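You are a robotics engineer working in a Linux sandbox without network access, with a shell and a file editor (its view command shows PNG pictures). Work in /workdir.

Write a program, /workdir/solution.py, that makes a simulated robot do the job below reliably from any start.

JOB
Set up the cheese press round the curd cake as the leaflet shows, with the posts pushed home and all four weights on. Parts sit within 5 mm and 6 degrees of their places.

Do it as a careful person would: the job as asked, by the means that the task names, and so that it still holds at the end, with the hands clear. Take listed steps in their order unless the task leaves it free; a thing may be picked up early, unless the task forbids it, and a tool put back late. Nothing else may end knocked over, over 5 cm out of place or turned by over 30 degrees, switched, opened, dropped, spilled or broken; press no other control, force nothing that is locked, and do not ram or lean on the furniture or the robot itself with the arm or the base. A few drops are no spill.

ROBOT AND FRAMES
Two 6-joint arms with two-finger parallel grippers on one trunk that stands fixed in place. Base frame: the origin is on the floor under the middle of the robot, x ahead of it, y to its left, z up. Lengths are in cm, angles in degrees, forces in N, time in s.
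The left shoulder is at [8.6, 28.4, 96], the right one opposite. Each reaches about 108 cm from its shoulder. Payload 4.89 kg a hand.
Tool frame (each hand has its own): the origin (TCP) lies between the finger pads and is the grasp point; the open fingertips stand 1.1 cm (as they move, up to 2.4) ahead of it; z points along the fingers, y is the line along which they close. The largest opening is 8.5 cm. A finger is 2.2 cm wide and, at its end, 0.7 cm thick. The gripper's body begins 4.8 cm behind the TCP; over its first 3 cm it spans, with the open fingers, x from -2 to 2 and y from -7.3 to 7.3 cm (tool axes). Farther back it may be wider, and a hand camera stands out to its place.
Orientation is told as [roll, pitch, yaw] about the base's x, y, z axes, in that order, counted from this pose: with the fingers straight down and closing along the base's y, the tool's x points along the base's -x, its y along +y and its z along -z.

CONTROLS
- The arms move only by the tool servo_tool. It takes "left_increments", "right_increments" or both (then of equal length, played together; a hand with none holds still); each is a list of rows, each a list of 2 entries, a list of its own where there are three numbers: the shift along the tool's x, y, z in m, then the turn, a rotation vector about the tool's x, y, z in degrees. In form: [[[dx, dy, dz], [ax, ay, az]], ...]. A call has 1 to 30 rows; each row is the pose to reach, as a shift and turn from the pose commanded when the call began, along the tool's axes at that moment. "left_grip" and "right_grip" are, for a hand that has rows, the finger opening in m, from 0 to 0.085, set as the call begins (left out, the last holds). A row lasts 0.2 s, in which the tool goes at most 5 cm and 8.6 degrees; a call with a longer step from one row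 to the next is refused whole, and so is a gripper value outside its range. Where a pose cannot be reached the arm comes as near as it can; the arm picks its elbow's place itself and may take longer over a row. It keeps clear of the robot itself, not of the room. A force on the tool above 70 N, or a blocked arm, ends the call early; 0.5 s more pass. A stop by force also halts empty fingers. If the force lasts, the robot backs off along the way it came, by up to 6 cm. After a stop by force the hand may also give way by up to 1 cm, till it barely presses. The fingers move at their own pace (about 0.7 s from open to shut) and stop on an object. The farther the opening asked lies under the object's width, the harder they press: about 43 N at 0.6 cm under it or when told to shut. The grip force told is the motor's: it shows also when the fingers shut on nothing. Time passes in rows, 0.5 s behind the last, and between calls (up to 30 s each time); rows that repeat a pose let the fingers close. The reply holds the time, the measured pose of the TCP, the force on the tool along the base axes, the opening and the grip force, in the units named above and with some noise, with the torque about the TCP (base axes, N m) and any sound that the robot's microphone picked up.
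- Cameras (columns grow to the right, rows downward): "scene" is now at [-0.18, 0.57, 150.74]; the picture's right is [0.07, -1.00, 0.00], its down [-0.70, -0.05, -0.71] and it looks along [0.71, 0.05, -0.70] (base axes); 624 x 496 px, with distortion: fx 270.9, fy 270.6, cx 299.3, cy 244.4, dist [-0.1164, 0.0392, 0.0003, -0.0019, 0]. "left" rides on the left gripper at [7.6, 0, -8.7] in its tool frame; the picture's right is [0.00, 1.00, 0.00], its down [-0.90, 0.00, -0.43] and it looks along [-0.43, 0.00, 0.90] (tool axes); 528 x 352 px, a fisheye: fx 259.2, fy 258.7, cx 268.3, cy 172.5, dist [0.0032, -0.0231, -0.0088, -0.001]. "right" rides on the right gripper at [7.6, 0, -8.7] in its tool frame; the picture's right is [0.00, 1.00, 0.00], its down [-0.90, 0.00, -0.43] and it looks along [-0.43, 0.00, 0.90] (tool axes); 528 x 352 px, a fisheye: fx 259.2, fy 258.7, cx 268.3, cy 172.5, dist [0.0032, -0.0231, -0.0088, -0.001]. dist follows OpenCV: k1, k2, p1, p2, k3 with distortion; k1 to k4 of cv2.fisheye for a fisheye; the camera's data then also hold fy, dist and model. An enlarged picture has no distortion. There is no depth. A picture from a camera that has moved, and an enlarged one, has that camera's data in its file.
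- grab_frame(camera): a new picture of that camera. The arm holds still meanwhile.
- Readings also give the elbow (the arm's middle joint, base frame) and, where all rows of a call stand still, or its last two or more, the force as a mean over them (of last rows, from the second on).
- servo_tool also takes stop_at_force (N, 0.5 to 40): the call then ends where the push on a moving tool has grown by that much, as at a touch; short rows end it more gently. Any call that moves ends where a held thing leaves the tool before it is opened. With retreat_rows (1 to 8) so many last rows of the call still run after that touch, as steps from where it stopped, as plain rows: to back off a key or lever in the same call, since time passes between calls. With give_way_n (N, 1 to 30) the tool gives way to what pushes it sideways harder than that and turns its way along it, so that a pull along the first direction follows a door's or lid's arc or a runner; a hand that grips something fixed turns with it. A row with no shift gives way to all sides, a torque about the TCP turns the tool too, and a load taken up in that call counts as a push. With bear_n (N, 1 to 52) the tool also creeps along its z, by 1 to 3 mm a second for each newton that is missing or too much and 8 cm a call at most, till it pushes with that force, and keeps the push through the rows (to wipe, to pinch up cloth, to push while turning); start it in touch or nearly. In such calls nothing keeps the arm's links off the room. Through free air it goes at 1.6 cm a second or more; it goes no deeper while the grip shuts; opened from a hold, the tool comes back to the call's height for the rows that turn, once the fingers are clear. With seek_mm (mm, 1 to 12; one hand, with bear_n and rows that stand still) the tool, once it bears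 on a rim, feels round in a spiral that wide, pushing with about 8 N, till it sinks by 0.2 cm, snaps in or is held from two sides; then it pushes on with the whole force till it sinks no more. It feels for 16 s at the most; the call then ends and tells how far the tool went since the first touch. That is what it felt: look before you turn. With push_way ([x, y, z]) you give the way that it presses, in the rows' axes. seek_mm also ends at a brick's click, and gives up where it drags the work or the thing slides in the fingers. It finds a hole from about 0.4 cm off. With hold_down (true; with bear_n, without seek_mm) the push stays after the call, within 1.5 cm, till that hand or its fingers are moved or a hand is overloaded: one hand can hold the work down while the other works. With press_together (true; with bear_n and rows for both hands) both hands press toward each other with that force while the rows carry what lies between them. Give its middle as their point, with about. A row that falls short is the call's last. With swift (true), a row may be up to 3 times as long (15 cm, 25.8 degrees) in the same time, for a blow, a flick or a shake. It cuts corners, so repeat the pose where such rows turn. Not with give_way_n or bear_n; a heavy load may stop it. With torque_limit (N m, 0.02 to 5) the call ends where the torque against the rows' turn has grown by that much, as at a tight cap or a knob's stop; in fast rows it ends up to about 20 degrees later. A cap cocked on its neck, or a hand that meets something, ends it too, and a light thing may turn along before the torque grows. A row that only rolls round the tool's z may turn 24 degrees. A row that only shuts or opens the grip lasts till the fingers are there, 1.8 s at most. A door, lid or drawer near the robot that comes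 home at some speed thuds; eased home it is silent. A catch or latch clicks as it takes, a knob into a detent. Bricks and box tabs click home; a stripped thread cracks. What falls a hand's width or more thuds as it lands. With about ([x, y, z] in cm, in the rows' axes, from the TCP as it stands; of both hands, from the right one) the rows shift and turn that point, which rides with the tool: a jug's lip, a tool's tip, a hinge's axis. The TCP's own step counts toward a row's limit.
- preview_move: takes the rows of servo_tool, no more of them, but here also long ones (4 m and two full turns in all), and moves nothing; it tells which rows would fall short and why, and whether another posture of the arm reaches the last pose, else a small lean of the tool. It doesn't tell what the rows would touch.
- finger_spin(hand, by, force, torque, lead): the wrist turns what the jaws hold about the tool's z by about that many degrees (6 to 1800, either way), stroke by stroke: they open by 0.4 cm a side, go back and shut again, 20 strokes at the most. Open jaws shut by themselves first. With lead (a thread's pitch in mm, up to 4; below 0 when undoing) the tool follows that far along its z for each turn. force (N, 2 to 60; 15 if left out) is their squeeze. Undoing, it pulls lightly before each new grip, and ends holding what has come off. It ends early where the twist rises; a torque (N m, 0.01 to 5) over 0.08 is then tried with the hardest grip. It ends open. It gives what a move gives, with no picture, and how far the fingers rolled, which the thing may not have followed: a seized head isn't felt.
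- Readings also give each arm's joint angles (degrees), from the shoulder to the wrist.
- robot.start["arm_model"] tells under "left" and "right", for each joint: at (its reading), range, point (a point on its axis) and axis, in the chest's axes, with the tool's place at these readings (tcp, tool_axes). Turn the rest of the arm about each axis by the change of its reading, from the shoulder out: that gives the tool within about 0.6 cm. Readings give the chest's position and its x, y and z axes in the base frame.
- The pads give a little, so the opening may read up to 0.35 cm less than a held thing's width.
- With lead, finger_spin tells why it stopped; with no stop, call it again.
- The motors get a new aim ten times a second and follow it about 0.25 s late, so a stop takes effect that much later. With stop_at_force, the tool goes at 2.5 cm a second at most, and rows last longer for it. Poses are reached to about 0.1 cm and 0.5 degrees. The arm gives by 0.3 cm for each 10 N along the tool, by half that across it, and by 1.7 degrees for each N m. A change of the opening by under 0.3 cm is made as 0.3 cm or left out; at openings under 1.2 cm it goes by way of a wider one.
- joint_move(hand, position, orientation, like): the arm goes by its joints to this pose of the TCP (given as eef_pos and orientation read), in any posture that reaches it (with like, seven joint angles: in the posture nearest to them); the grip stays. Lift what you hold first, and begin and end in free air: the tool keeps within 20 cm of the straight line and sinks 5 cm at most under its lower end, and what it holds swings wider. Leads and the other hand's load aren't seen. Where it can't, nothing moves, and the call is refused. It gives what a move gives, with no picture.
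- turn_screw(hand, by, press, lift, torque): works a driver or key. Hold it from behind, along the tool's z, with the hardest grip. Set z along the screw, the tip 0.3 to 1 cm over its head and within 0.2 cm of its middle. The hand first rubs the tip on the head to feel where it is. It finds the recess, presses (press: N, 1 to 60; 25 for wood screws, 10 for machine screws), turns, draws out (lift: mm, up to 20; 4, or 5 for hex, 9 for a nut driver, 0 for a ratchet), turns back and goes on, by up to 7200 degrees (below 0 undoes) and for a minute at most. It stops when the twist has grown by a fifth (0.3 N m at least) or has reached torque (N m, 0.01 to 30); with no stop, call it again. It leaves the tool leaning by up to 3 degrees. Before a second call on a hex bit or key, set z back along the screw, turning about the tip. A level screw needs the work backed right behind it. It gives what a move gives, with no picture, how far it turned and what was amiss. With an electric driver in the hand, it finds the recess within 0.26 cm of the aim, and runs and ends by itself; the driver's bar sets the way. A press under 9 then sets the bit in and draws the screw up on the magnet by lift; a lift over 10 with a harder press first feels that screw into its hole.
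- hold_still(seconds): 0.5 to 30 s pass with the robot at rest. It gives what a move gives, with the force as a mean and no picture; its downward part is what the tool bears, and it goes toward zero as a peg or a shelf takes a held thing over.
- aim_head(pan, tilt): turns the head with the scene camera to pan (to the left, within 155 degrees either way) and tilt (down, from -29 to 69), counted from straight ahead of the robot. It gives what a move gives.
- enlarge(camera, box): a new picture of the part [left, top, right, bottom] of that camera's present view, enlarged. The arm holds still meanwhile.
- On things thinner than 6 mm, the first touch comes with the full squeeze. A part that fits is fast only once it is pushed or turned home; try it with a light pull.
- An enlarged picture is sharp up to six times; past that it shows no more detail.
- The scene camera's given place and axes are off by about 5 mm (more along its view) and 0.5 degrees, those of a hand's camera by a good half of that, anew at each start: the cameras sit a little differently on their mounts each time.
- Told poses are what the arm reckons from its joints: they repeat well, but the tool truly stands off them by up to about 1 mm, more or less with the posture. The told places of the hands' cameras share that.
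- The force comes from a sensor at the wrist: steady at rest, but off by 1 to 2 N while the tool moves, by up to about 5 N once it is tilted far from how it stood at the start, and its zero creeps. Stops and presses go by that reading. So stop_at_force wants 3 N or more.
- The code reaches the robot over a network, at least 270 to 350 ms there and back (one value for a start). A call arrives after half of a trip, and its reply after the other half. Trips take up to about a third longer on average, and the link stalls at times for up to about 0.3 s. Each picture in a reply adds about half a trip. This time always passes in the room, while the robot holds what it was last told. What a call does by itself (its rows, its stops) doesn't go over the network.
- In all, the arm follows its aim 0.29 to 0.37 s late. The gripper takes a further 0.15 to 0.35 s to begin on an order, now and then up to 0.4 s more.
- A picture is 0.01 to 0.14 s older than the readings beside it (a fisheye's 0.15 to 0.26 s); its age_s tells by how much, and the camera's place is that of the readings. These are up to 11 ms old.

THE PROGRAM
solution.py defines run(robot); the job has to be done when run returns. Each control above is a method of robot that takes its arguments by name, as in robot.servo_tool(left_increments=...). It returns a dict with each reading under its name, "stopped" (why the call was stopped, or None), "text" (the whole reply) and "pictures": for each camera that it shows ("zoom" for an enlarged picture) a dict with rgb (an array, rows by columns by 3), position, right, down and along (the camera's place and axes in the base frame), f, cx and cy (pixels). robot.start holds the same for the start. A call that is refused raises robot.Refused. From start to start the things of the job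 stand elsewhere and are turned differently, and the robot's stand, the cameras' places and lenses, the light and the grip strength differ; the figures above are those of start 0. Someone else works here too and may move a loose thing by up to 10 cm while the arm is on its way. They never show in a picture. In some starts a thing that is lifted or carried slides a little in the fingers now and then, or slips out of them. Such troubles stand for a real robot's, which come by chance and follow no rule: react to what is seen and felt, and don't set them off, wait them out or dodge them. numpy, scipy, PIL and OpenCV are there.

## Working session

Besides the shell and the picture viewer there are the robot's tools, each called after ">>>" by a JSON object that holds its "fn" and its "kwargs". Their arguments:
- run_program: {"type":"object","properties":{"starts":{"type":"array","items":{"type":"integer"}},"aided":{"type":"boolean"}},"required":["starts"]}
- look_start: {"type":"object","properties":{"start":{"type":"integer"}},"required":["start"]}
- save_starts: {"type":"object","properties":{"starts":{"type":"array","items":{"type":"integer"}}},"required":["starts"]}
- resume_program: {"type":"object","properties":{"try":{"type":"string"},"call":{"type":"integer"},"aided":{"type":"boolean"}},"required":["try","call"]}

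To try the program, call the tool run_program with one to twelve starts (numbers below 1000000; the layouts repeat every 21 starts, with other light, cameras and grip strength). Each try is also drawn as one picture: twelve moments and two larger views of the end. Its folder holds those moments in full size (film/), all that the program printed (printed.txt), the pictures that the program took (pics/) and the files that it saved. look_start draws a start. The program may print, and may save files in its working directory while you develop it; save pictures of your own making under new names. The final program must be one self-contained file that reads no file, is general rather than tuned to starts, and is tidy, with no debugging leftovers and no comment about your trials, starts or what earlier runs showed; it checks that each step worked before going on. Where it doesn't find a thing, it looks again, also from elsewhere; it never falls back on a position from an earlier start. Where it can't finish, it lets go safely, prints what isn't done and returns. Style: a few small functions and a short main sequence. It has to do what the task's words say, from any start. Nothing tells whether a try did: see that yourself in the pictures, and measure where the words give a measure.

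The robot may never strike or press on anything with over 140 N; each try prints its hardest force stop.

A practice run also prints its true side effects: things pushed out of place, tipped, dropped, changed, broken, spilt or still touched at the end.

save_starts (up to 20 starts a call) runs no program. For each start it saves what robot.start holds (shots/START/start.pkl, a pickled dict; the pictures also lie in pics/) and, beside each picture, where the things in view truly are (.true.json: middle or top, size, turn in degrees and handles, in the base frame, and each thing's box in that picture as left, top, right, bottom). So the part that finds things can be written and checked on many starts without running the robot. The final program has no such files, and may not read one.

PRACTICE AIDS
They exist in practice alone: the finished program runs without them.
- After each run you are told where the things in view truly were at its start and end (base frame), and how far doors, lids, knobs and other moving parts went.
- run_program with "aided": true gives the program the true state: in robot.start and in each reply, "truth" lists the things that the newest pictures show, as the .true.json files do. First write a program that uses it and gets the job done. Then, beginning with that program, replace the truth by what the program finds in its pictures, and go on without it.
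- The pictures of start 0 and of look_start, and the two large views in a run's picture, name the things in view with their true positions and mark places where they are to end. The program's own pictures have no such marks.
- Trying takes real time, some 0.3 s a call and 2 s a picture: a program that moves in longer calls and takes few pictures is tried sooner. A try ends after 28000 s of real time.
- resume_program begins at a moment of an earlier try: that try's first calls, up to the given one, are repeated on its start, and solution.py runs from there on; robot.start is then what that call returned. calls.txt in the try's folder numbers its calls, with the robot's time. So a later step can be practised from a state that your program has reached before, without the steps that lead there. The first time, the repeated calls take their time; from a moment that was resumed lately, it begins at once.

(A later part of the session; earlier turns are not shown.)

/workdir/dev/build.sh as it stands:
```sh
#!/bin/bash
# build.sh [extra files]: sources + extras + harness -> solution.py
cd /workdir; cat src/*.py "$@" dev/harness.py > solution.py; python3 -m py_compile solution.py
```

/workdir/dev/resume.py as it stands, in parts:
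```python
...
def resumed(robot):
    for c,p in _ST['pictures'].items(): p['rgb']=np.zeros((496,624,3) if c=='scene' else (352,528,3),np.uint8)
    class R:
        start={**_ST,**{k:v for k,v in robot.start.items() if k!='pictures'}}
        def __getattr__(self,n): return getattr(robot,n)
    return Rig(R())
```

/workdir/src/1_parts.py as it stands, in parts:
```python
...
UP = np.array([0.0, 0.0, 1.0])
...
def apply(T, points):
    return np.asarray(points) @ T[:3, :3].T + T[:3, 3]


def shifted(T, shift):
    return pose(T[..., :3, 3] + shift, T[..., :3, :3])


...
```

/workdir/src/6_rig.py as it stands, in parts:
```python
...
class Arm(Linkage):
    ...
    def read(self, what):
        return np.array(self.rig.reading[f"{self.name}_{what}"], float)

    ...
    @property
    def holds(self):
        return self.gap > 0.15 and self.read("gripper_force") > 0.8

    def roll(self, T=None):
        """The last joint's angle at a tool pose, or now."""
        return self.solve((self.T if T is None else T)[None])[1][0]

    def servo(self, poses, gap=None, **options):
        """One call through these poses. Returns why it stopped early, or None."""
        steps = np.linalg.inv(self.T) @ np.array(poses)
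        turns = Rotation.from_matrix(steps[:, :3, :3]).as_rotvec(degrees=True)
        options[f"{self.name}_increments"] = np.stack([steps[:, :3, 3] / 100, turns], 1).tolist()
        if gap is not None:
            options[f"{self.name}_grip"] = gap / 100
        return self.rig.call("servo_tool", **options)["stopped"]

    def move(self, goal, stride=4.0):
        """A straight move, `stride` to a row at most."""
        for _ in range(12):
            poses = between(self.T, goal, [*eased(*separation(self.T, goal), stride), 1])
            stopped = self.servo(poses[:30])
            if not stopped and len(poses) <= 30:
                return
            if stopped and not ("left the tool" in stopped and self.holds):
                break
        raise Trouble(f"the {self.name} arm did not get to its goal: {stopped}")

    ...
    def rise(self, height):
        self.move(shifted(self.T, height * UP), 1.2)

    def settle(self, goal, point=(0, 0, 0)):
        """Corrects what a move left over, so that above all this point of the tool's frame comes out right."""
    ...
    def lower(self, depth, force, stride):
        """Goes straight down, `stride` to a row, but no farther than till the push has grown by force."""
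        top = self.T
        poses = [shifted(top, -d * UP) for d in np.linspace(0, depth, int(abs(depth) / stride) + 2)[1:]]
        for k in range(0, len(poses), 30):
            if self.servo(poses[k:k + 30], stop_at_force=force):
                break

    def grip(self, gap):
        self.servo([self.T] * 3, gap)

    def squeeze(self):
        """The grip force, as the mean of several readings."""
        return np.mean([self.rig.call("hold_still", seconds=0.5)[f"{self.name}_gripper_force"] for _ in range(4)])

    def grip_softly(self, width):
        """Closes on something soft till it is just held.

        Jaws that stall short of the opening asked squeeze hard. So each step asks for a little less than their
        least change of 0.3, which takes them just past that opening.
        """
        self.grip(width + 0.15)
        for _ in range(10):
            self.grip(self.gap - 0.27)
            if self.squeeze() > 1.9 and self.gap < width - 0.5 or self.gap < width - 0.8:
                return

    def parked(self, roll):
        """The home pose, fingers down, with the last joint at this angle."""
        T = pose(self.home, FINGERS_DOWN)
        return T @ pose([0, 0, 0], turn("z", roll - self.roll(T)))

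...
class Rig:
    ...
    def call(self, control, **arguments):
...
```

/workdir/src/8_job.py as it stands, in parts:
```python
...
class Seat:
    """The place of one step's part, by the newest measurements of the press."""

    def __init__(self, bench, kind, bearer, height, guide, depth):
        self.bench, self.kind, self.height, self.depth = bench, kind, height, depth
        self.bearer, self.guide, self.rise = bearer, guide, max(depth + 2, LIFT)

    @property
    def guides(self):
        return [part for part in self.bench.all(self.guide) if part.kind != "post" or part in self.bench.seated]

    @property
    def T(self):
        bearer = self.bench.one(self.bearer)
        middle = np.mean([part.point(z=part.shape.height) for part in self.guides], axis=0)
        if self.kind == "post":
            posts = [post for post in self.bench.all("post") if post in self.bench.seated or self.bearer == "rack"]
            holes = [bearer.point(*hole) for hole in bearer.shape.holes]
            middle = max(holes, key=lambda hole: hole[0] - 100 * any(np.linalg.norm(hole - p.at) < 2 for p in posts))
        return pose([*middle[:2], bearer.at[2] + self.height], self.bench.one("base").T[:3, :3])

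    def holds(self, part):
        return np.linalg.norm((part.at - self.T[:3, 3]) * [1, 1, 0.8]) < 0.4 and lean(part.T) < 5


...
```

>>> {"fn": "resume_program", "kwargs": {"try": "042_start34", "call": 86, "aided": true}}

```text
start 34: the program ran to its end; ended at 722 s after 309 calls; force stops 0; side effects: none; picture: runs/056_start34/film.png
truly, at the start (base frame, cm): press base middle [81.0, 3.2, 76.0], turned -92.0 degrees; whey pan middle [97.8, -1.2, 75.0], turned 54.0 degrees; curd cake middle [91.6, 27.3, 76.9], turned 6.0 degrees; cheese mould middle [69.3, 36.2, 77.7], turned 83.0 degrees; follower middle [69.4, -12.9, 75.8], turned 9.0 degrees; pusher block middle [71.6, 16.4, 76.5], turned 9.0 degrees; top board middle [90.5, -43.9, 80.1], turned 169.0 degrees; large weight middle [79.9, -12.1, 75.4], turned 114.0 degrees; large weight middle [62.8, -21.9, 75.4], turned 5.0 degrees; small weight middle [68.8, -42.3, 75.0], turned -103.0 degrees; small weight middle [77.6, -30.4, 75.0], turned -96.0 degrees; press post middle [84.7, 44.5, 84.4], turned -117.0 degrees; press post middle [90.0, 41.8, 84.4], turned -117.0 degrees; press post middle [82.0, 39.1, 84.4], turned -117.0 degrees; press post middle [87.3, 36.4, 84.4], turned -117.0 degrees; curd saucer middle [87.0, 22.5, 74.3], turned -78.0 degrees
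truly, at the end (base frame, cm): press base middle [81.0, 3.2, 76.0], turned -92.0 degrees; whey pan middle [81.0, 3.2, 78.2], turned 60.0 degrees; curd cake middle [91.7, 28.2, 76.9], turned 11.0 degrees; cheese mould middle [69.3, 36.2, 77.7], turned 83.0 degrees; follower middle [69.4, -12.9, 75.8], turned 9.0 degrees; pusher block middle [71.6, 16.4, 76.5], turned 9.0 degrees; top board middle [90.5, -43.9, 80.1], turned 169.0 degrees; large weight middle [79.9, -12.1, 75.4], turned 114.0 degrees; large weight middle [62.8, -21.9, 75.4], turned 5.0 degrees; small weight middle [68.8, -42.3, 75.0], turned -103.0 degrees; small weight middle [77.6, -30.4, 75.0], turned -96.0 degrees; press post middle [84.7, 44.5, 84.4], turned -117.0 degrees; press post middle [90.0, 41.8, 84.4], turned -117.0 degrees; press post middle [82.0, 39.1, 84.4], turned -117.0 degrees; press post middle [87.3, 36.4, 84.4], turned -117.0 degrees; curd saucer middle [86.9, 22.5, 74.3], turned -78.0 degrees
6.42>6.4 6.43>6.4 6.44>6.53 6.45>6.53 6.46>6.53 6.47>6.53 6.48>6.53
0.14:0.00/0.00/0.00 0.16:0.00/0.00/0.00 0.18:0.00/0.00/0.00 0.20:0.26/0.00/0.27 0.22:0.26/0.00/0.27 0.24:0.26/0.33/0.27 0.26:0.26/0.29/0.30 0.28:0.29/0.29/0.30
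5.28>5.05:1.1/2.4 5.28>5.05:1.2/1.8 5.28>5.05:1.1/2.0 5.28>5.05:1.3/2.1 5.28>5.05:1.2/2.1 5.28>5.05:1.1/2.0 5.28>5.05:1.1/2.2 5.28>5.05:0.9/2.1 5.28>5.05:1.0/1.9 5.28>5.05:1.0/2.0 5.25>5.05:1.2/2.2 5.25>5.05:0.8/2.2 5.25>5.05:0.9/2.2 5.25>5.05:1.2/2.1 5.25>5.05:1.3/2.2 5.25>5.02:0.9/2.1
```

>>> {"fn": "resume_program", "kwargs": {"try": "050_start153", "call": 137, "aided": true}}

```text
start 153: the program ran to its end; ended at 918 s after 309 calls; force stops 0; side effects: none; picture: runs/057_start153/film.png
truly, at the start (base frame, cm): press base middle [86.4, -7.8, 76.0], turned 95.0 degrees; whey pan middle [68.2, 0.4, 75.0], turned -25.0 degrees; curd cake middle [104.2, 7.5, 76.9], turned 108.0 degrees; cheese mould middle [75.8, 12.9, 77.7], turned -159.0 degrees; follower middle [68.1, 32.0, 75.8], turned -26.0 degrees; pusher block middle [66.3, -21.5, 76.5], turned -37.0 degrees; top board middle [82.0, -33.8, 80.1], turned -170.0 degrees; large weight middle [66.0, -31.5, 75.4], turned -166.0 degrees; large weight middle [68.3, -54.2, 75.4], turned 80.0 degrees; small weight middle [76.7, -57.5, 75.0], turned -167.0 degrees; small weight middle [85.7, -56.1, 75.0], turned 165.0 degrees; press post middle [85.6, 33.8, 84.4], turned -126.0 degrees; press post middle [90.4, 30.3, 84.4], turned -126.0 degrees; press post middle [82.0, 29.0, 84.4], turned -126.0 degrees; press post middle [86.9, 25.4, 84.4], turned -126.0 degrees
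truly, at the end (base frame, cm): press base middle [86.4, -7.8, 76.0], turned 95.0 degrees; whey pan middle [86.4, -7.7, 78.2], turned -26.0 degrees; curd cake middle [104.8, 8.2, 76.9], turned 106.0 degrees; cheese mould middle [75.8, 12.9, 77.7], turned -159.0 degrees; follower middle [68.1, 32.0, 75.8], turned -26.0 degrees; pusher block middle [66.3, -21.5, 76.5], turned -37.0 degrees; top board middle [82.0, -33.8, 80.1], turned -170.0 degrees; large weight middle [66.0, -31.5, 75.4], turned -166.0 degrees; large weight middle [68.3, -54.2, 75.4], turned 80.0 degrees; small weight middle [76.7, -57.5, 75.0], turned -167.0 degrees; small weight middle [85.7, -56.1, 75.0], turned 165.0 degrees; press post middle [85.6, 33.8, 84.4], turned -126.0 degrees; press post middle [90.4, 30.3, 84.4], turned -126.0 degrees; press post middle [82.0, 29.0, 84.4], turned -126.0 degrees; press post middle [86.9, 25.4, 84.4], turned -126.0 degrees; curd saucer middle [97.8, 10.4, 74.3], turned -122.0 degrees
6.42>6.41 6.43>6.47 6.44>6.47 6.45>6.47 6.46>6.47 6.47>6.47 6.48>6.47
0.14:0.00/0.00/0.00 0.16:0.00/0.00/0.00 0.18:0.00/0.00/0.00 0.20:0.00/0.00/0.00 0.22:0.00/0.28/0.33 0.24:0.34/0.33/0.28 0.26:0.28/0.33/0.28 0.28:0.28/0.33/0.34
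5.21>5.01:1.0/1.7 5.21>4.96:0.8/2.1 5.21>4.96:0.7/1.8 5.29!>5.01:0.5/1.5 5.24>5.01:1.1/1.6 5.24>5.01:0.9/2.0 5.24>5.01:0.8/1.7 5.24>5.01:0.9/1.5 5.24>5.01:0.9/1.8 5.24>5.01:0.6/1.8 5.24>5.01:0.5/1.7 5.24>5.01:0.7/1.8 5.24>5.01:0.8/1.6 5.24>5.01:0.9/2.1 5.24>5.01:0.8/1.8 5.24>5.01:0.8/1.7
```

>>> {"fn": "resume_program", "kwargs": {"try": "051_start141", "call": 88, "aided": true}}

```text
start 141: the program ran to its end; ended at 719 s after 307 calls; force stops 0; side effects: none; picture: runs/058_start141/film.png
truly, at the start (base frame, cm): press base middle [89.4, 6.7, 76.0], turned -27.0 degrees; whey pan middle [68.6, 25.0, 75.0], turned -87.0 degrees; curd cake middle [98.4, 41.1, 76.5], turned 4.0 degrees; cheese mould middle [69.8, 38.8, 77.7], turned -162.0 degrees; follower middle [66.2, 14.0, 75.8], turned -110.0 degrees; pusher block middle [71.4, -14.0, 76.5], turned -33.0 degrees; top board middle [89.9, -17.2, 80.1], turned -55.0 degrees; large weight middle [71.6, -3.5, 75.4], turned 101.0 degrees; large weight middle [65.9, -26.7, 75.4], turned -114.0 degrees; small weight middle [97.8, -39.5, 75.0], turned -60.0 degrees; small weight middle [88.4, -36.3, 75.0], turned -135.0 degrees; press post middle [82.9, 46.6, 84.4], turned -87.0 degrees; press post middle [88.9, 46.9, 84.4], turned -87.0 degrees; press post middle [83.2, 40.6, 84.4], turned -87.0 degrees; press post middle [89.2, 40.9, 84.4], turned -87.0 degrees
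truly, at the end (base frame, cm): press base middle [89.4, 6.7, 76.0], turned -27.0 degrees; whey pan middle [89.4, 6.6, 78.2], turned -95.0 degrees; curd cake middle [98.5, 41.1, 76.5], turned 8.0 degrees; cheese mould middle [69.8, 38.8, 77.7], turned -162.0 degrees; follower middle [66.2, 14.0, 75.8], turned -110.0 degrees; pusher block middle [71.4, -14.0, 76.5], turned -33.0 degrees; top board middle [89.9, -17.2, 80.1], turned -55.0 degrees; large weight middle [71.6, -3.5, 75.4], turned 101.0 degrees; large weight middle [65.9, -26.7, 75.4], turned -114.0 degrees; small weight middle [97.8, -39.5, 75.0], turned -60.0 degrees; small weight middle [88.4, -36.3, 75.0], turned -135.0 degrees; press post middle [82.9, 46.6, 84.4], turned -87.0 degrees; press post middle [88.9, 46.9, 84.4], turned -87.0 degrees; press post middle [83.2, 40.6, 84.4], turned -87.0 degrees; press post middle [89.2, 40.9, 84.4], turned -87.0 degrees; post rack middle [86.1, 43.7, 76.2], turned -87.0 degrees
6.42>6.44 6.43>6.44 6.44>6.44 6.45>6.44 6.46>6.52 6.47>6.52 6.48>6.52
0.14:0.00/0.00/0.00 0.16:0.00/0.00/0.00 0.18:0.00/0.00/0.00 0.20:0.28/0.00/0.00 0.22:0.28/0.29/0.00 0.24:0.28/0.29/0.32 0.26:0.25/0.32/0.28 0.28:0.25/0.32/0.28
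5.26>5.04:1.1/2.2 5.26>5.04:1.1/1.7 5.29>5.04:1.1/1.9 5.29>5.04:1.1/1.8 5.26>5.04:0.8/2.1 5.29>5.04:1.1/1.8 5.26>5.04:0.8/1.9 5.26>5.04:1.0/1.7 5.26>5.0:0.8/1.8 5.26>5.0:1.1/1.8 5.26>5.11!:0.8/1.3 5.29!>5.04:0.5/1.3 5.29>5.04:0.9/1.5 5.26>5.0:0.9/1.8 5.26>5.0:0.8/1.7 5.11>4.93!:1.0/1.6
```

```bash
cd /workdir; cat > dev/e11.py <<'EOF'
def run(robot):
    rig=resumed(robot); arm=min(rig.arms,key=lambda a:a.T[2,3]); h=arm.name; T0=arm.T
    def curd(): return np.array([t['centre'] for t in rig.call('grab_frame',camera=h)['truth'] if t['name']=='curd cake'][0])
    def rel(): return apply(np.linalg.inv(arm.T),curd())
    def ask(g,n=3):
        r=rig.call('servo_tool',**{h+'_increments':[[[0,0,0],[0,0,0]]]*n,h+'_grip':g/100})
        return f"{r[h+'_finger_gap']}{'!' if r['stopped'] else ''}"
    c0=curd(); res={}
    for k in range(7):
        for name,g,n in (('P2',5.225,1),('P1',5.425,2)):
            ask(7); arm.settle(shifted(T0,(c0-c0)*[1,1,0]) if 0 else shifted(T0,(curd()-c0)*[1,1,0])); T=arm.T
            ask(5.7); o=[ask(g)]
            for _ in range(n):
                rig.call('hold_still',seconds=2); o.append(ask(arm.gap-.25))
            sq=arm.squeeze(); r0=rel(); o='>'.join(o)
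            if sq<1.4 or arm.gap>5.07:
                res.setdefault(name,[]).append(f'{o}:{sq:.1f} -'); continue
            try:
                arm.rise(7); r1=rel(); A=arm.T
                arm.move(shifted(A,[-12,0,8]),3); arm.move(A,3); r2=rel()
                res.setdefault(name,[]).append(f'{o}:{sq:.1f} s{np.linalg.norm(r1-r0):.2f}/{np.linalg.norm(r2-r0):.2f}')
                arm.settle(shifted(T,7*UP+(c0-curd())*[1,1,0]+(arm.T[:3,3]-T[:3,3])*[1,1,0]))
            except Trouble as t:
                res.setdefault(name,[]).append(f'{o}:{sq:.1f} T'); break
            arm.lower(arm.T[2,3]-T[2,3],4,.3)
    for d,v in res.items(): print(d,*v,sep=' | ')
    ask(7)
EOF
dev/build.sh dev/resume.py dev/e11.py
```

```text
(no output)
```

>>> {"fn": "resume_program", "kwargs": {"try": "042_start34", "call": 86, "aided": true}}

```text
start 34: the program ran to its end; ended at 767 s after 297 calls; force stops 0; side effects: none; picture: runs/059_start34/film.png
truly, at the start (base frame, cm): press base middle [81.0, 3.2, 76.0], turned -92.0 degrees; whey pan middle [97.8, -1.2, 75.0], turned 54.0 degrees; curd cake middle [91.6, 27.3, 76.9], turned 6.0 degrees; cheese mould middle [69.3, 36.2, 77.7], turned 83.0 degrees; follower middle [69.4, -12.9, 75.8], turned 9.0 degrees; pusher block middle [71.6, 16.4, 76.5], turned 9.0 degrees; top board middle [90.5, -43.9, 80.1], turned 169.0 degrees; large weight middle [79.9, -12.1, 75.4], turned 114.0 degrees; large weight middle [62.8, -21.9, 75.4], turned 5.0 degrees; small weight middle [68.8, -42.3, 75.0], turned -103.0 degrees; small weight middle [77.6, -30.4, 75.0], turned -96.0 degrees; press post middle [84.7, 44.5, 84.4], turned -117.0 degrees; press post middle [90.0, 41.8, 84.4], turned -117.0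 degrees; press post middle [82.0, 39.1, 84.4], turned -117.0 degrees; press post middle [87.3, 36.4, 84.4], turned -117.0 degrees; curd saucer middle [87.0, 22.5, 74.3], turned -78.0 degrees
truly, at the end (base frame, cm): press base middle [81.0, 3.2, 76.0], turned -92.0 degrees; whey pan middle [81.0, 3.2, 78.2], turned 60.0 degrees; curd cake middle [91.7, 27.3, 76.9], turned 14.0 degrees; cheese mould middle [69.3, 36.2, 77.7], turned 83.0 degrees; follower middle [69.4, -12.9, 75.8], turned 9.0 degrees; pusher block middle [71.6, 16.4, 76.5], turned 9.0 degrees; top board middle [90.5, -43.9, 80.1], turned 169.0 degrees; large weight middle [79.9, -12.1, 75.4], turned 114.0 degrees; large weight middle [62.8, -21.9, 75.4], turned 5.0 degrees; small weight middle [68.8, -42.3, 75.0], turned -103.0 degrees; small weight middle [77.6, -30.4, 75.0], turned -96.0 degrees; press post middle [84.7, 44.5, 84.4], turned -117.0 degrees; press post middle [90.0, 41.8, 84.4], turned -117.0 degrees; press post middle [82.0, 39.1, 84.4], turned -117.0 degrees; press post middle [87.3, 36.4, 84.4], turned -117.0 degrees; curd saucer middle [86.9, 22.5, 74.3], turned -77.0 degrees
P2 | 5.25>5.05:2.1 s0.04/0.06 | 5.28>5.05:1.8 s0.06/0.04 | 5.41!>5.05:2.1 s0.04/0.08 | 5.31!>5.05:2.0 s0.05/0.07 | 5.31!>5.05:2.0 s0.10/0.02 | 6.2!>5.02:1.8 s0.10/0.06 | 5.25>5.02:1.6 s0.05/0.08
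P1 | 5.45>5.15>4.95:2.8 s0.04/0.07 | 5.45>5.21>4.95:2.4 s0.05/0.10 | 5.45>5.21>4.95:2.3 s0.09/0.06 | 5.45>5.21>4.95:2.3 s0.07/0.09 | 5.48>5.21>4.95:2.3 s0.07/0.10 | 5.45>5.15>4.92:2.2 s0.08/0.07 | 5.45>5.15>4.92:2.1 s0.08/0.10
```

>>> {"fn": "resume_program", "kwargs": {"try": "050_start153", "call": 137, "aided": true}}

```text
start 153: the program ran to its end; ended at 781 s after 215 calls; force stops 0; side effects: none; picture: runs/060_start153/film.png
truly, at the start (base frame, cm): press base middle [86.4, -7.8, 76.0], turned 95.0 degrees; whey pan middle [68.2, 0.4, 75.0], turned -25.0 degrees; curd cake middle [104.2, 7.5, 76.9], turned 108.0 degrees; cheese mould middle [75.8, 12.9, 77.7], turned -159.0 degrees; follower middle [68.1, 32.0, 75.8], turned -26.0 degrees; pusher block middle [66.3, -21.5, 76.5], turned -37.0 degrees; top board middle [82.0, -33.8, 80.1], turned -170.0 degrees; large weight middle [66.0, -31.5, 75.4], turned -166.0 degrees; large weight middle [68.3, -54.2, 75.4], turned 80.0 degrees; small weight middle [76.7, -57.5, 75.0], turned -167.0 degrees; small weight middle [85.7, -56.1, 75.0], turned 165.0 degrees; press post middle [85.6, 33.8, 84.4], turned -126.0 degrees; press post middle [90.4, 30.3, 84.4], turned -126.0 degrees; press post middle [82.0, 29.0, 84.4], turned -126.0 degrees; press post middle [86.9, 25.4, 84.4], turned -126.0 degrees
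truly, at the end (base frame, cm): press base middle [86.4, -7.8, 76.0], turned 95.0 degrees; whey pan middle [86.4, -7.7, 78.2], turned -26.0 degrees; curd cake middle [104.3, 7.9, 76.9], turned 107.0 degrees; cheese mould middle [75.8, 12.9, 77.7], turned -159.0 degrees; follower middle [68.1, 32.0, 75.8], turned -26.0 degrees; pusher block middle [66.3, -21.5, 76.5], turned -37.0 degrees; top board middle [82.0, -33.8, 80.1], turned -170.0 degrees; large weight middle [66.0, -31.5, 75.4], turned -166.0 degrees; large weight middle [68.3, -54.2, 75.4], turned 80.0 degrees; small weight middle [76.7, -57.5, 75.0], turned -167.0 degrees; small weight middle [85.7, -56.1, 75.0], turned 165.0 degrees; press post middle [85.6, 33.8, 84.4], turned -126.0 degrees; press post middle [90.4, 30.3, 84.4], turned -126.0 degrees; press post middle [82.0, 29.0, 84.4], turned -126.0 degrees; press post middle [86.9, 25.4, 84.4], turned -126.0 degrees; curd saucer middle [97.8, 10.4, 74.3], turned -122.0 degrees
P2 | 5.15>4.96!:1.0 - | 5.24>5.01:1.0 - | 5.29>5.04:0.8 - | 5.29>5.04:0.5 - | 5.24>5.01:0.8 - | 5.29>5.01:1.1 - | 5.21>4.96:0.8 -
P1 | 5.49>5.21>4.93:1.2 - | 5.4>5.12>4.87:1.4 s0.08/0.09 | 5.4>5.15>4.87:1.4 s0.09/0.07 | 5.43>5.15>4.84:1.5 s0.10/0.07 | 5.4>5.12>4.87:1.3 - | 5.43>5.15>4.93:1.0 - | 5.43>5.21>4.93:1.0 -
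```

>>> {"fn": "resume_program", "kwargs": {"try": "051_start141", "call": 88, "aided": true}}

```text
start 141: the program ran to its end; ended at 682 s after 259 calls; force stops 0; side effects: none; picture: runs/061_start141/film.png
truly, at the start (base frame, cm): press base middle [89.4, 6.7, 76.0], turned -27.0 degrees; whey pan middle [68.6, 25.0, 75.0], turned -87.0 degrees; curd cake middle [98.4, 41.1, 76.5], turned 4.0 degrees; cheese mould middle [69.8, 38.8, 77.7], turned -162.0 degrees; follower middle [66.2, 14.0, 75.8], turned -110.0 degrees; pusher block middle [71.4, -14.0, 76.5], turned -33.0 degrees; top board middle [89.9, -17.2, 80.1], turned -55.0 degrees; large weight middle [71.6, -3.5, 75.4], turned 101.0 degrees; large weight middle [65.9, -26.7, 75.4], turned -114.0 degrees; small weight middle [97.8, -39.5, 75.0], turned -60.0 degrees; small weight middle [88.4, -36.3, 75.0], turned -135.0 degrees; press post middle [82.9, 46.6, 84.4], turned -87.0 degrees; press post middle [88.9, 46.9, 84.4], turned -87.0 degrees; press post middle [83.2, 40.6, 84.4], turned -87.0 degrees; press post middle [89.2, 40.9, 84.4], turned -87.0 degrees
truly, at the end (base frame, cm): press base middle [89.4, 6.7, 76.0], turned -27.0 degrees; whey pan middle [89.4, 6.6, 78.2], turned -95.0 degrees; curd cake middle [98.4, 40.9, 76.5], turned 8.0 degrees; cheese mould middle [69.8, 38.8, 77.7], turned -162.0 degrees; follower middle [66.2, 14.0, 75.8], turned -110.0 degrees; pusher block middle [71.4, -14.0, 76.5], turned -33.0 degrees; top board middle [89.9, -17.2, 80.1], turned -55.0 degrees; large weight middle [71.6, -3.5, 75.4], turned 101.0 degrees; large weight middle [65.9, -26.7, 75.4], turned -114.0 degrees; small weight middle [97.8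, -39.5, 75.0], turned -60.0 degrees; small weight middle [88.4, -36.3, 75.0], turned -135.0 degrees; press post middle [80.3, 47.4, 84.4], turned -119.0 degrees; press post middle [85.6, 44.5, 84.4], turned -119.0 degrees; press post middle [77.1, 42.3, 84.4], turned -118.0 degrees; press post middle [82.3, 39.6, 84.4], turned -107.0 degrees; post rack middle [81.4, 43.4, 76.2], turned -119.0 degrees
P2 | 5.29>5.04:2.1 s0.08/0.32 | 5.29>5.04:1.5 s0.05/0.05 | 5.15>4.9:2.6 s0.07/0.08 | 5.87!>5.04:2.0 s0.05/0.05 | 5.29>5.04:1.4 - | 5.26>5.0:1.3 - | 5.29>5.04:1.0 -
P1 | 5.44>5.15>4.97:1.9 s0.02/0.08 | 5.44>5.26>4.9:2.6 s0.05/0.08 | 5.47>5.29!>5.0:1.9 s0.06/0.01 | 5.44>5.18>4.97:2.3 s0.06/0.05 | 5.44>5.18>5.04!:1.3 - | 5.4>5.11>4.9:1.6 s0.05/0.04 | 5.44>5.15>5.0!:0.9 -
```

```bash
cd /workdir && cp -r src bak/src_051 && python3 - <<'EOF'
import re
p='src/6_rig.py'; s=open(p).read()
old=s[s.index("    def grip_softly"):s.index("    def parked")]
new='''    def holds(self):
        """Whether the fingers press on something; a weak reading is checked by further ones."""
        return self.gap > 0.15 and (self.read("gripper_force") > 0.8 or self.squeeze() > 0.5)

    def grip_softly(self, width):
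        """Closes on something soft till it is just held.

        Jaws that stall short of the opening asked squeeze hard. So they first only touch, and are then asked for
        a little less than their least change of 0.3. A grip that ends too loose is opened and made anew.
        """
        for touch in width - np.repeat([0.375, 0.475, 0.575], 3):
            self.grip(width + 0.1)
            self.grip(touch)
            self.rig.call("hold_still", seconds=2)
            if self.gap > touch - 0.055:
                self.grip(self.gap - 0.25)
                if self.squeeze() > 1.4 and self.gap < width - 0.53:
                    return

'''
s=s.replace(old,new)
s=s.replace('''    @property
    def holds(self):
        return self.gap > 0.15 and self.read("gripper_force") > 0.8

''','')
s=s.replace("and self.holds):","and self.holds()):")
open(p,'w').write(s)
p='src/8_job.py'; s=open(p).read()
s=re.sub(r"arm\.holds\b(?!\()","arm.holds()",s)
open(p,'w').write(s)
EOF
grep -n "holds" src/*.py dev/mkdrop.sh dev/harness.py dev/*.py | grep -v "^dev/e" | cut -c1-170 | sort -u; cat dev/mkdrop.sh
```

```text
src/5_plan.py:35:    """The hand's balls together with the skin of the part that it holds (grasp: the tool in the part's frame)."""
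src/6_rig.py:166:        """An enlarged picture that holds these points as far as the camera takes them in."""
src/6_rig.py:54:            if stopped and not ("left the tool" in stopped and self.holds()):
src/6_rig.py:89:    def holds(self):
src/8_job.py:105:        if not arm.holds() or not -0.3 - width / 6 < arm.gap - width < 0.4:
src/8_job.py:113:        if not arm.holds():
src/8_job.py:166:        if not seat.holds(part):
src/8_job.py:171:        if self.bench.measure(part, seat.guides, shifted(arm.T, -seat.rise * UP)) < 0.6 or not seat.holds(part):
src/8_job.py:191:            if self.bench.held and arm.holds():
src/8_job.py:203:        if self.bench.held and not any(arm.holds() for arm in self.rig.arms):
src/8_job.py:227:                if self.bench.held and arm.holds():
src/8_job.py:38:    def holds(self, part):
#!/bin/bash
# mkdrop.sh "{'post':1}" seed
cd /workdir; sed "s/%DROP%/$1/; s/%SEED%/${2:-0}/" dev/drop.py > /tmp/drop_.py; dev/build.sh /tmp/drop_.py
```

```bash
cd /workdir && dev/build.sh
```

```text
(no output)
```

>>> {"fn": "run_program", "kwargs": {"starts": [42,43,44,45,46,47,48,49]}}

```text
start 42: the program ran to its end; ended at 1315 s after 605 calls; force stops 0; side effects: none; picture: runs/062_start42/film.png
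truly, at the start (base frame, cm): press base middle [85.9, 7.6, 76.0], turned -91.0 degrees; whey pan middle [71.5, 29.2, 75.0], turned 86.0 degrees; curd cake middle [96.9, 38.0, 76.5], turned -106.0 degrees; cheese mould middle [104.2, 57.2, 77.7], turned 101.0 degrees; follower middle [66.3, 10.0, 75.8], turned 15.0 degrees; pusher block middle [72.1, 18.4, 76.5], turned 69.0 degrees; top board middle [91.0, -18.4, 80.1], turned -86.0 degrees; large weight middle [68.7, -14.9, 75.4], turned -170.0 degrees; large weight middle [80.0, -33.8, 75.4], turned 74.0 degrees; small weight middle [74.0, -0.1, 75.0], turned -96.0 degrees; small weight middle [65.4, -2.4, 75.0], turned 80.0 degrees; press post middle [77.6, 50.5, 84.4], turned -125.0 degrees; press post middle [82.5, 47.0, 84.4], turned -125.0 degrees; press post middle [74.1, 45.6, 84.4], turned -125.0 degrees; press post middle [79.0, 42.1, 84.4], turned -125.0 degrees; post rack middle [78.3, 46.3, 76.2], turned -125.0 degrees
truly, at the end (base frame, cm): press base middle [85.9, 7.6, 76.0], turned -91.0 degrees; whey pan middle [85.9, 7.7, 78.2], turned 69.0 degrees; curd cake middle [85.8, 7.6, 80.4], turned -143.0 degrees; cheese mould middle [85.9, 7.7, 81.3], turned 69.0 degrees; follower middle [86.0, 7.7, 84.7], turned 20.0 degrees; pusher block middle [86.0, 7.7, 86.6], turned 63.0 degrees; top board middle [85.9, 7.7, 95.2], turned -91.0 degrees; large weight middle [85.8, 7.7, 92.0], turned -153.0 degrees; large weight middle [85.9, 7.6, 94.8], turned 103.0 degrees; small weight middle [85.8, 7.7, 99.3], turned -85.0 degrees; small weight middle [85.8, 7.7, 97.2], turned 92.0 degrees; press post middle [90.9, 1.0, 84.6], turned -163.0 degrees; press post middle [80.7, 1.1, 84.6], turned -157.0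 degrees; press post middle [91.1, 14.2, 84.6], turned -151.0 degrees; press post middle [80.9, 14.3, 84.6], turned -145.0 degrees
The cheese press is set up.

start 43: the program ran to its end; ended at 1368 s after 598 calls; force stops 0; side effects: none; picture: runs/062_start43/film.png
truly, at the start (base frame, cm): press base middle [87.1, 6.3, 76.0], turned 89.0 degrees; whey pan middle [70.6, 22.5, 75.0], turned 12.0 degrees; curd cake middle [99.6, 13.6, 76.5], turned 77.0 degrees; cheese mould middle [68.9, 38.4, 77.7], turned 103.0 degrees; follower middle [70.8, 1.1, 75.8], turned -93.0 degrees; pusher block middle [68.2, -9.2, 76.5], turned 2.0 degrees; top board middle [85.8, -18.9, 80.1], turned 4.0 degrees; large weight middle [69.1, -18.5, 75.4], turned 57.0 degrees; large weight middle [71.2, -32.9, 75.4], turned -98.0 degrees; small weight middle [71.7, -41.2, 75.0], turned 127.0 degrees; small weight middle [84.3, -33.0, 75.0], turned 57.0 degrees; press post middle [83.4, 44.9, 84.4], turned -88.0 degrees; press post middle [89.4, 45.1, 84.4], turned -88.0 degrees; press post middle [83.6, 38.9, 84.4], turned -88.0 degrees; press post middle [89.6, 39.1, 84.4], turned -88.0 degrees; curd saucer middle [86.0, 27.0, 74.3], turned -90.0 degrees
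truly, at the end (base frame, cm): press base middle [87.1, 6.3, 76.0], turned 89.0 degrees; whey pan middle [87.1, 6.3, 78.2], turned -2.0 degrees; curd cake middle [87.2, 6.3, 80.4], turned 68.0 degrees; cheese mould middle [87.1, 6.3, 81.3], turned 78.0 degrees; follower middle [87.2, 6.3, 84.7], turned -88.0 degrees; pusher block middle [87.2, 6.4, 86.6], turned 19.0 degrees; top board middle [87.1, 6.2, 95.2], turned 89.0 degrees; large weight middle [87.0, 6.3, 92.0], turned 75.0 degrees; large weight middle [87.1, 6.2, 94.8], turned -76.0 degrees; small weight middle [87.0, 6.2, 97.2], turned 159.0 degrees; small weight middle [87.1, 6.2, 99.3], turned 86.0 degrees; press post middle [92.3, 12.8, 84.6], turned -108.0 degrees; press post middle [82.1, 13.0, 84.6], turned -104.0 degrees; press post middle [92.1, -0.4, 84.6], turned -114.0 degrees; press post middle [81.9, -0.2, 84.6], turned -115.0 degrees
The cheese press is set up.

start 44: the program ran to its end; ended at 1902 s after 782 calls; force stops 0; side effects: none; picture: runs/062_start44/film.png
truly, at the start (base frame, cm): press base middle [87.5, 3.9, 76.0], turned -102.0 degrees; whey pan middle [72.6, 21.6, 75.0], turned -94.0 degrees; curd cake middle [99.9, 24.4, 76.5], turned 12.0 degrees; cheese mould middle [67.8, 39.9, 77.7], turned -132.0 degrees; follower middle [71.1, 2.3, 75.8], turned 156.0 degrees; pusher block middle [75.3, -15.5, 76.5], turned 160.0 degrees; top board middle [91.9, -32.0, 80.1], turned 153.0 degrees; large weight middle [99.2, -13.8, 75.4], turned -161.0 degrees; large weight middle [68.7, -30.7, 75.4], turned 51.0 degrees; small weight middle [66.2, -13.7, 75.0], turned 153.0 degrees; small weight middle [85.5, -48.1, 75.0], turned 93.0 degrees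; press post middle [87.8, 42.7, 84.4], turned -69.0 degrees; press post middle [93.4, 44.9, 84.4], turned -69.0 degrees; press post middle [89.9, 37.1, 84.4], turned -69.0 degrees; press post middle [95.5, 39.3, 84.4], turned -69.0 degrees
truly, at the end (base frame, cm): press base middle [87.5, 3.9, 76.0], turned -102.0 degrees; whey pan middle [87.6, 3.9, 78.2], turned -110.0 degrees; cheese mould middle [87.5, 3.8, 81.3], turned -152.0 degrees; follower middle [87.5, 3.8, 84.7], turned 162.0 degrees; pusher block middle [87.5, 3.9, 86.6], turned 175.0 degrees; top board middle [87.5, 3.9, 95.2], turned -102.0 degrees; large weight middle [87.6, 3.9, 94.8], turned -145.0 degrees; large weight middle [87.4, 4.0, 92.0], turned 77.0 degrees; small weight middle [87.5, 3.9, 97.2], turned 172.0 degrees; small weight middle [87.5, 3.9, 99.3], turned 126.0 degrees; press post middle [93.9, 9.3, 84.6], turned -96.0 degrees; press post middle [83.9, 11.4, 84.6], turned -87.0 degrees; press post middle [91.1, -3.6, 84.6], turned -96.0 degrees; press post middle [81.2, -1.5, 84.6], turned -96.0 degrees
Trouble with the block: the left arm did not get to its goal: stopped in row 7 (left hand): the held thing left the tool; the commanded pose is now the measured one.
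Trouble with the large weight: the left arm did not get to its goal: stopped in row 10 (left hand): the held thing left the tool; the commanded pose is now the measured one.
Trouble with the small weight: the right arm did not get to its goal: stopped in row 16 (right hand): the held thing left the tool; the commanded pose is now the measured one.
The cheese press is set up.

start 45: the program ran to its end; ended at 1457 s after 654 calls; force stops 0; side effects: none; picture: runs/062_start45/film.png
truly, at the start (base frame, cm): press base middle [86.7, 8.6, 76.0], turned -156.0 degrees; whey pan middle [65.8, 27.8, 75.0], turned 161.0 degrees; curd cake middle [78.3, 32.1, 76.5], turned 176.0 degrees; cheese mould middle [103.9, 54.3, 77.7], turned -108.0 degrees; follower middle [67.5, 2.8, 75.8], turned 83.0 degrees; pusher block middle [75.4, -8.8, 76.5], turned -142.0 degrees; top board middle [91.8, -17.7, 80.1], turned -108.0 degrees; large weight middle [75.7, -30.4, 75.4], turned -15.0 degrees; large weight middle [84.3, -33.9, 75.4], turned 75.0 degrees; small weight middle [77.2, -16.1, 75.0], turned 5.0 degrees; small weight middle [69.5, -42.1, 75.0], turned 145.0 degrees; press post middle [75.2, 49.3, 84.4], turned -102.0 degrees; press post middle [81.1, 48.1, 84.4], turned -102.0 degrees; press post middle [74.0, 43.4, 84.4], turned -102.0 degrees; press post middle [79.9, 42.2, 84.4], turned -102.0 degrees; post rack middle [77.5, 45.8, 76.2], turned -102.0 degrees
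truly, at the end (base frame, cm): press base middle [86.7, 8.6, 76.0], turned -156.0 degrees; whey pan middle [86.7, 8.6, 78.2], turned 140.0 degrees; curd cake middle [86.7, 8.7, 80.4], turned 149.0 degrees; cheese mould middle [86.8, 8.6, 81.3], turned -132.0 degrees; follower middle [86.8, 8.5, 84.7], turned 83.0 degrees; pusher block middle [86.7, 8.5, 86.6], turned -129.0 degrees; top board middle [86.7, 8.5, 95.2], turned -156.0 degrees; large weight middle [86.7, 8.5, 92.0], turned 15.0 degrees; large weight middle [86.6, 8.5, 94.8], turned 104.0 degrees; small weight middle [86.6, 8.6, 99.3], turned 23.0 degrees; small weight middle [86.7, 8.5, 97.2], turned -179.0 degrees; press post middle [90.6, 16.0, 84.6], turned -132.0 degrees; press post middle [78.6, 10.6, 84.6], turned -131.0 degrees; press post middle [94.8, 6.7, 84.6], turned -127.0 degrees; press post middle [82.7, 1.3, 84.6], turned -133.0 degrees
Trouble with the curd: the curd is not seen in the hand.
The cheese press is set up.

start 46: the program ran to its end; ended at 1337 s after 612 calls; force stops 0; side effects: none; picture: runs/062_start46/film.png
truly, at the start (base frame, cm): press base middle [80.1, -6.5, 76.0], turned -93.0 degrees; whey pan middle [70.0, 11.6, 75.0], turned 95.0 degrees; curd cake middle [93.6, 17.8, 76.9], turned -104.0 degrees; cheese mould middle [69.5, 35.5, 77.7], turned -126.0 degrees; follower middle [66.7, 0.8, 75.8], turned -70.0 degrees; pusher block middle [97.5, -8.8, 76.5], turned 74.0 degrees; top board middle [93.4, -34.7, 80.1], turned -82.0 degrees; large weight middle [74.8, -30.3, 75.4], turned 89.0 degrees; large weight middle [62.5, -18.7, 75.4], turned -139.0 degrees; small weight middle [77.0, -38.1, 75.0], turned 117.0 degrees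; small weight middle [78.7, -22.4, 75.0], turned -171.0 degrees; press post middle [84.5, 37.0, 84.4], turned -102.0 degrees; press post middle [90.3, 35.8, 84.4], turned -102.0 degrees; press post middle [83.2, 31.1, 84.4], turned -102.0 degrees; press post middle [89.1, 29.9, 84.4], turned -102.0 degrees; post rack middle [86.8, 33.5, 76.2], turned -102.0 degrees
truly, at the end (base frame, cm): press base middle [80.1, -6.5, 76.0], turned -93.0 degrees; whey pan middle [80.2, -6.5, 78.2], turned 82.0 degrees; curd cake middle [80.2, -6.4, 80.4], turned -130.0 degrees; cheese mould middle [80.2, -6.5, 81.3], turned -159.0 degrees; follower middle [80.3, -6.6, 84.7], turned -79.0 degrees; pusher block middle [80.3, -6.6, 86.6], turned 76.0 degrees; top board middle [80.1, -6.5, 95.2], turned -93.0 degrees; large weight middle [80.1, -6.5, 94.8], turned 104.0 degrees; large weight middle [80.1, -6.5, 92.0], turned -125.0 degrees; small weight middle [80.0, -6.5, 97.2], turned 138.0 degrees; small weight middle [80.1, -6.5, 99.3], turned -157.0 degrees; press post middle [84.8, -13.4, 84.6], turned -136.0 degrees; press post middle [74.6, -12.8, 84.6], turned -136.0 degrees; press post middle [85.6, -0.2, 84.6], turned -128.0 degrees; press post middle [75.4, 0.4, 84.6], turned -124.0 degrees
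The cheese press is set up.

start 47: the program ran to its end; ended at 1442 s after 646 calls; force stops 0; side effects: none; picture: runs/062_start47/film.png
truly, at the start (base frame, cm): press base middle [86.1, -6.7, 76.0], turned -88.0 degrees; whey pan middle [75.0, 13.1, 75.0], turned -85.0 degrees; curd cake middle [103.5, 11.6, 76.5], turned 19.0 degrees; cheese mould middle [71.3, 26.9, 77.7], turned -95.0 degrees; follower middle [71.1, -5.8, 75.8], turned -127.0 degrees; pusher block middle [100.0, -12.8, 76.5], turned -139.0 degrees; top board middle [93.8, -26.0, 80.1], turned 177.0 degrees; large weight middle [77.3, -29.8, 75.4], turned -24.0 degrees; large weight middle [91.3, -47.8, 75.4], turned -3.0 degrees; small weight middle [73.2, -15.2, 75.0], turned 139.0 degrees; small weight middle [82.6, -40.4, 75.0], turned 111.0 degrees; press post middle [84.4, 41.8, 84.4], turned -113.0 degrees; press post middle [90.0, 39.5, 84.4], turned -113.0 degrees; press post middle [82.1, 36.3, 84.4], turned -113.0 degrees; press post middle [87.6, 33.9, 84.4], turned -113.0 degrees; post rack middle [86.0, 37.9, 76.2], turned -113.0 degrees
truly, at the end (base frame, cm): press base middle [86.1, -6.7, 76.0], turned -88.0 degrees; whey pan middle [86.1, -6.7, 78.2], turned -102.0 degrees; curd cake middle [86.1, -6.6, 80.4], turned 11.0 degrees; cheese mould middle [86.2, -6.7, 81.3], turned -116.0 degrees; follower middle [86.3, -6.8, 84.7], turned -125.0 degrees; pusher block middle [86.3, -6.8, 86.6], turned -137.0 degrees; top board middle [86.1, -6.7, 95.2], turned -88.0 degrees; large weight middle [86.0, -6.8, 92.0], turned -9.0 degrees; large weight middle [86.0, -6.7, 94.8], turned 23.0 degrees; small weight middle [86.0, -6.7, 97.2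], turned 146.0 degrees; small weight middle [86.1, -6.7, 99.3], turned 138.0 degrees; press post middle [90.9, 0.1, 84.6], turned -142.0 degrees; press post middle [80.7, -0.4, 84.6], turned -141.0 degrees; press post middle [91.5, -13.1, 84.6], turned -148.0 degrees; press post middle [81.3, -13.6, 84.6], turned -142.0 degrees
The cheese press is set up.

start 48: the program ran to its end; ended at 1546 s after 650 calls; force stops 0; side effects: none; picture: runs/062_start48/film.png
truly, at the start (base frame, cm): press base middle [86.4, -7.8, 76.0], turned 95.0 degrees; whey pan middle [68.2, 0.4, 75.0], turned -25.0 degrees; curd cake middle [104.2, 7.5, 76.9], turned 108.0 degrees; cheese mould middle [75.8, 12.9, 77.7], turned -159.0 degrees; follower middle [68.1, 32.0, 75.8], turned -26.0 degrees; pusher block middle [66.3, -21.5, 76.5], turned -37.0 degrees; top board middle [82.0, -33.8, 80.1], turned -170.0 degrees; large weight middle [66.0, -31.5, 75.4], turned -166.0 degrees; large weight middle [68.3, -54.2, 75.4], turned 80.0 degrees; small weight middle [76.7, -57.5, 75.0], turned -167.0 degrees; small weight middle [85.7, -56.1, 75.0], turned 165.0 degrees; press post middle [85.6, 33.8, 84.4], turned -126.0 degrees; press post middle [90.4, 30.3, 84.4], turned -126.0 degrees; press post middle [82.0, 29.0, 84.4], turned -126.0 degrees; press post middle [86.9, 25.4, 84.4], turned -126.0 degrees
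truly, at the end (base frame, cm): press base middle [86.4, -7.8, 76.0], turned 95.0 degrees; whey pan middle [86.3, -7.6, 78.2], turned -26.0 degrees; curd cake middle [86.2, -7.6, 80.4], turned 113.0 degrees; cheese mould middle [86.2, -7.7, 81.3], turned -161.0 degrees; follower middle [86.2, -7.7, 84.7], turned -50.0 degrees; pusher block middle [86.2, -7.6, 86.6], turned -22.0 degrees; top board middle [86.3, -7.7, 95.2], turned -85.0 degrees; large weight middle [86.3, -7.7, 92.0], turned -149.0 degrees; large weight middle [86.2, -7.8, 94.8], turned 115.0 degrees; small weight middle [86.3, -7.7, 97.2], turned -131.0 degrees; small weight middle [86.3, -7.8, 99.3], turned -159.0 degrees; press post middle [90.9, -0.7, 84.6], turned -151.0 degrees; press post middle [80.7, -1.6, 84.6], turned -151.0 degrees; press post middle [92.1, -13.9, 84.6], turned -158.0 degrees; press post middle [81.9, -14.8, 84.6], turned -150.0 degrees
Trouble with the mould: the left arm did not get to its goal: stopped in row 9 (left hand): the held thing left the tool; the commanded pose is now the measured one.
The cheese press is set up.

start 49: the program ran to its end; ended at 1288 s after 593 calls; force stops 0; side effects: none; picture: runs/062_start49/film.png
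truly, at the start (base frame, cm): press base middle [79.6, -8.5, 76.0], turned -99.0 degrees; whey pan middle [97.4, -3.3, 75.0], turned -12.0 degrees; curd cake middle [98.2, 31.4, 76.5], turned -64.0 degrees; cheese mould middle [70.4, 23.6, 77.7], turned -39.0 degrees; follower middle [64.6, 1.2, 75.8], turned -57.0 degrees; pusher block middle [75.1, 11.0, 76.5], turned -116.0 degrees; top board middle [89.4, -31.3, 80.1], turned 30.0 degrees; large weight middle [82.4, -46.3, 75.4], turned 0.0 degrees; large weight middle [71.8, -30.3, 75.4], turned 8.0 degrees; small weight middle [75.4, -62.5, 75.0], turned 114.0 degrees; small weight middle [80.5, -55.2, 75.0], turned -99.0 degrees; press post middle [80.0, 29.6, 84.4], turned -84.0 degrees; press post middle [86.0, 30.3, 84.4], turned -84.0 degrees; press post middle [80.7, 23.7, 84.4], turned -84.0 degrees; press post middle [86.7, 24.4, 84.4], turned -84.0 degrees; post rack middle [83.3, 27.0, 76.2], turned -84.0 degrees
truly, at the end (base frame, cm): press base middle [79.6, -8.5, 76.0], turned -99.0 degrees; whey pan middle [79.6, -8.5, 78.2], turned -16.0 degrees; curd cake middle [79.7, -8.4, 80.4], turned -90.0 degrees; cheese mould middle [79.7, -8.6, 81.3], turned -59.0 degrees; follower middle [79.7, -8.5, 84.7], turned -78.0 degrees; pusher block middle [79.7, -8.6, 86.6], turned -131.0 degrees; top board middle [79.6, -8.6, 95.2], turned 81.0 degrees; large weight middle [79.6, -8.6, 94.8], turned 27.0 degrees; large weight middle [79.6, -8.6, 92.0], turned 24.0 degrees; small weight middle [79.6, -8.6, 97.2], turned 160.0 degrees; small weight middle [79.6, -8.5, 99.3], turned -65.0 degrees; press post middle [85.7, -2.8, 84.6], turned -104.0 degrees; press post middle [75.6, -1.2, 84.6],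 turned -105.0 degrees; press post middle [83.7, -15.8, 84.6], turned -111.0 degrees; press post middle [73.6, -14.3, 84.6], turned -111.0 degrees
The cheese press is set up.
```

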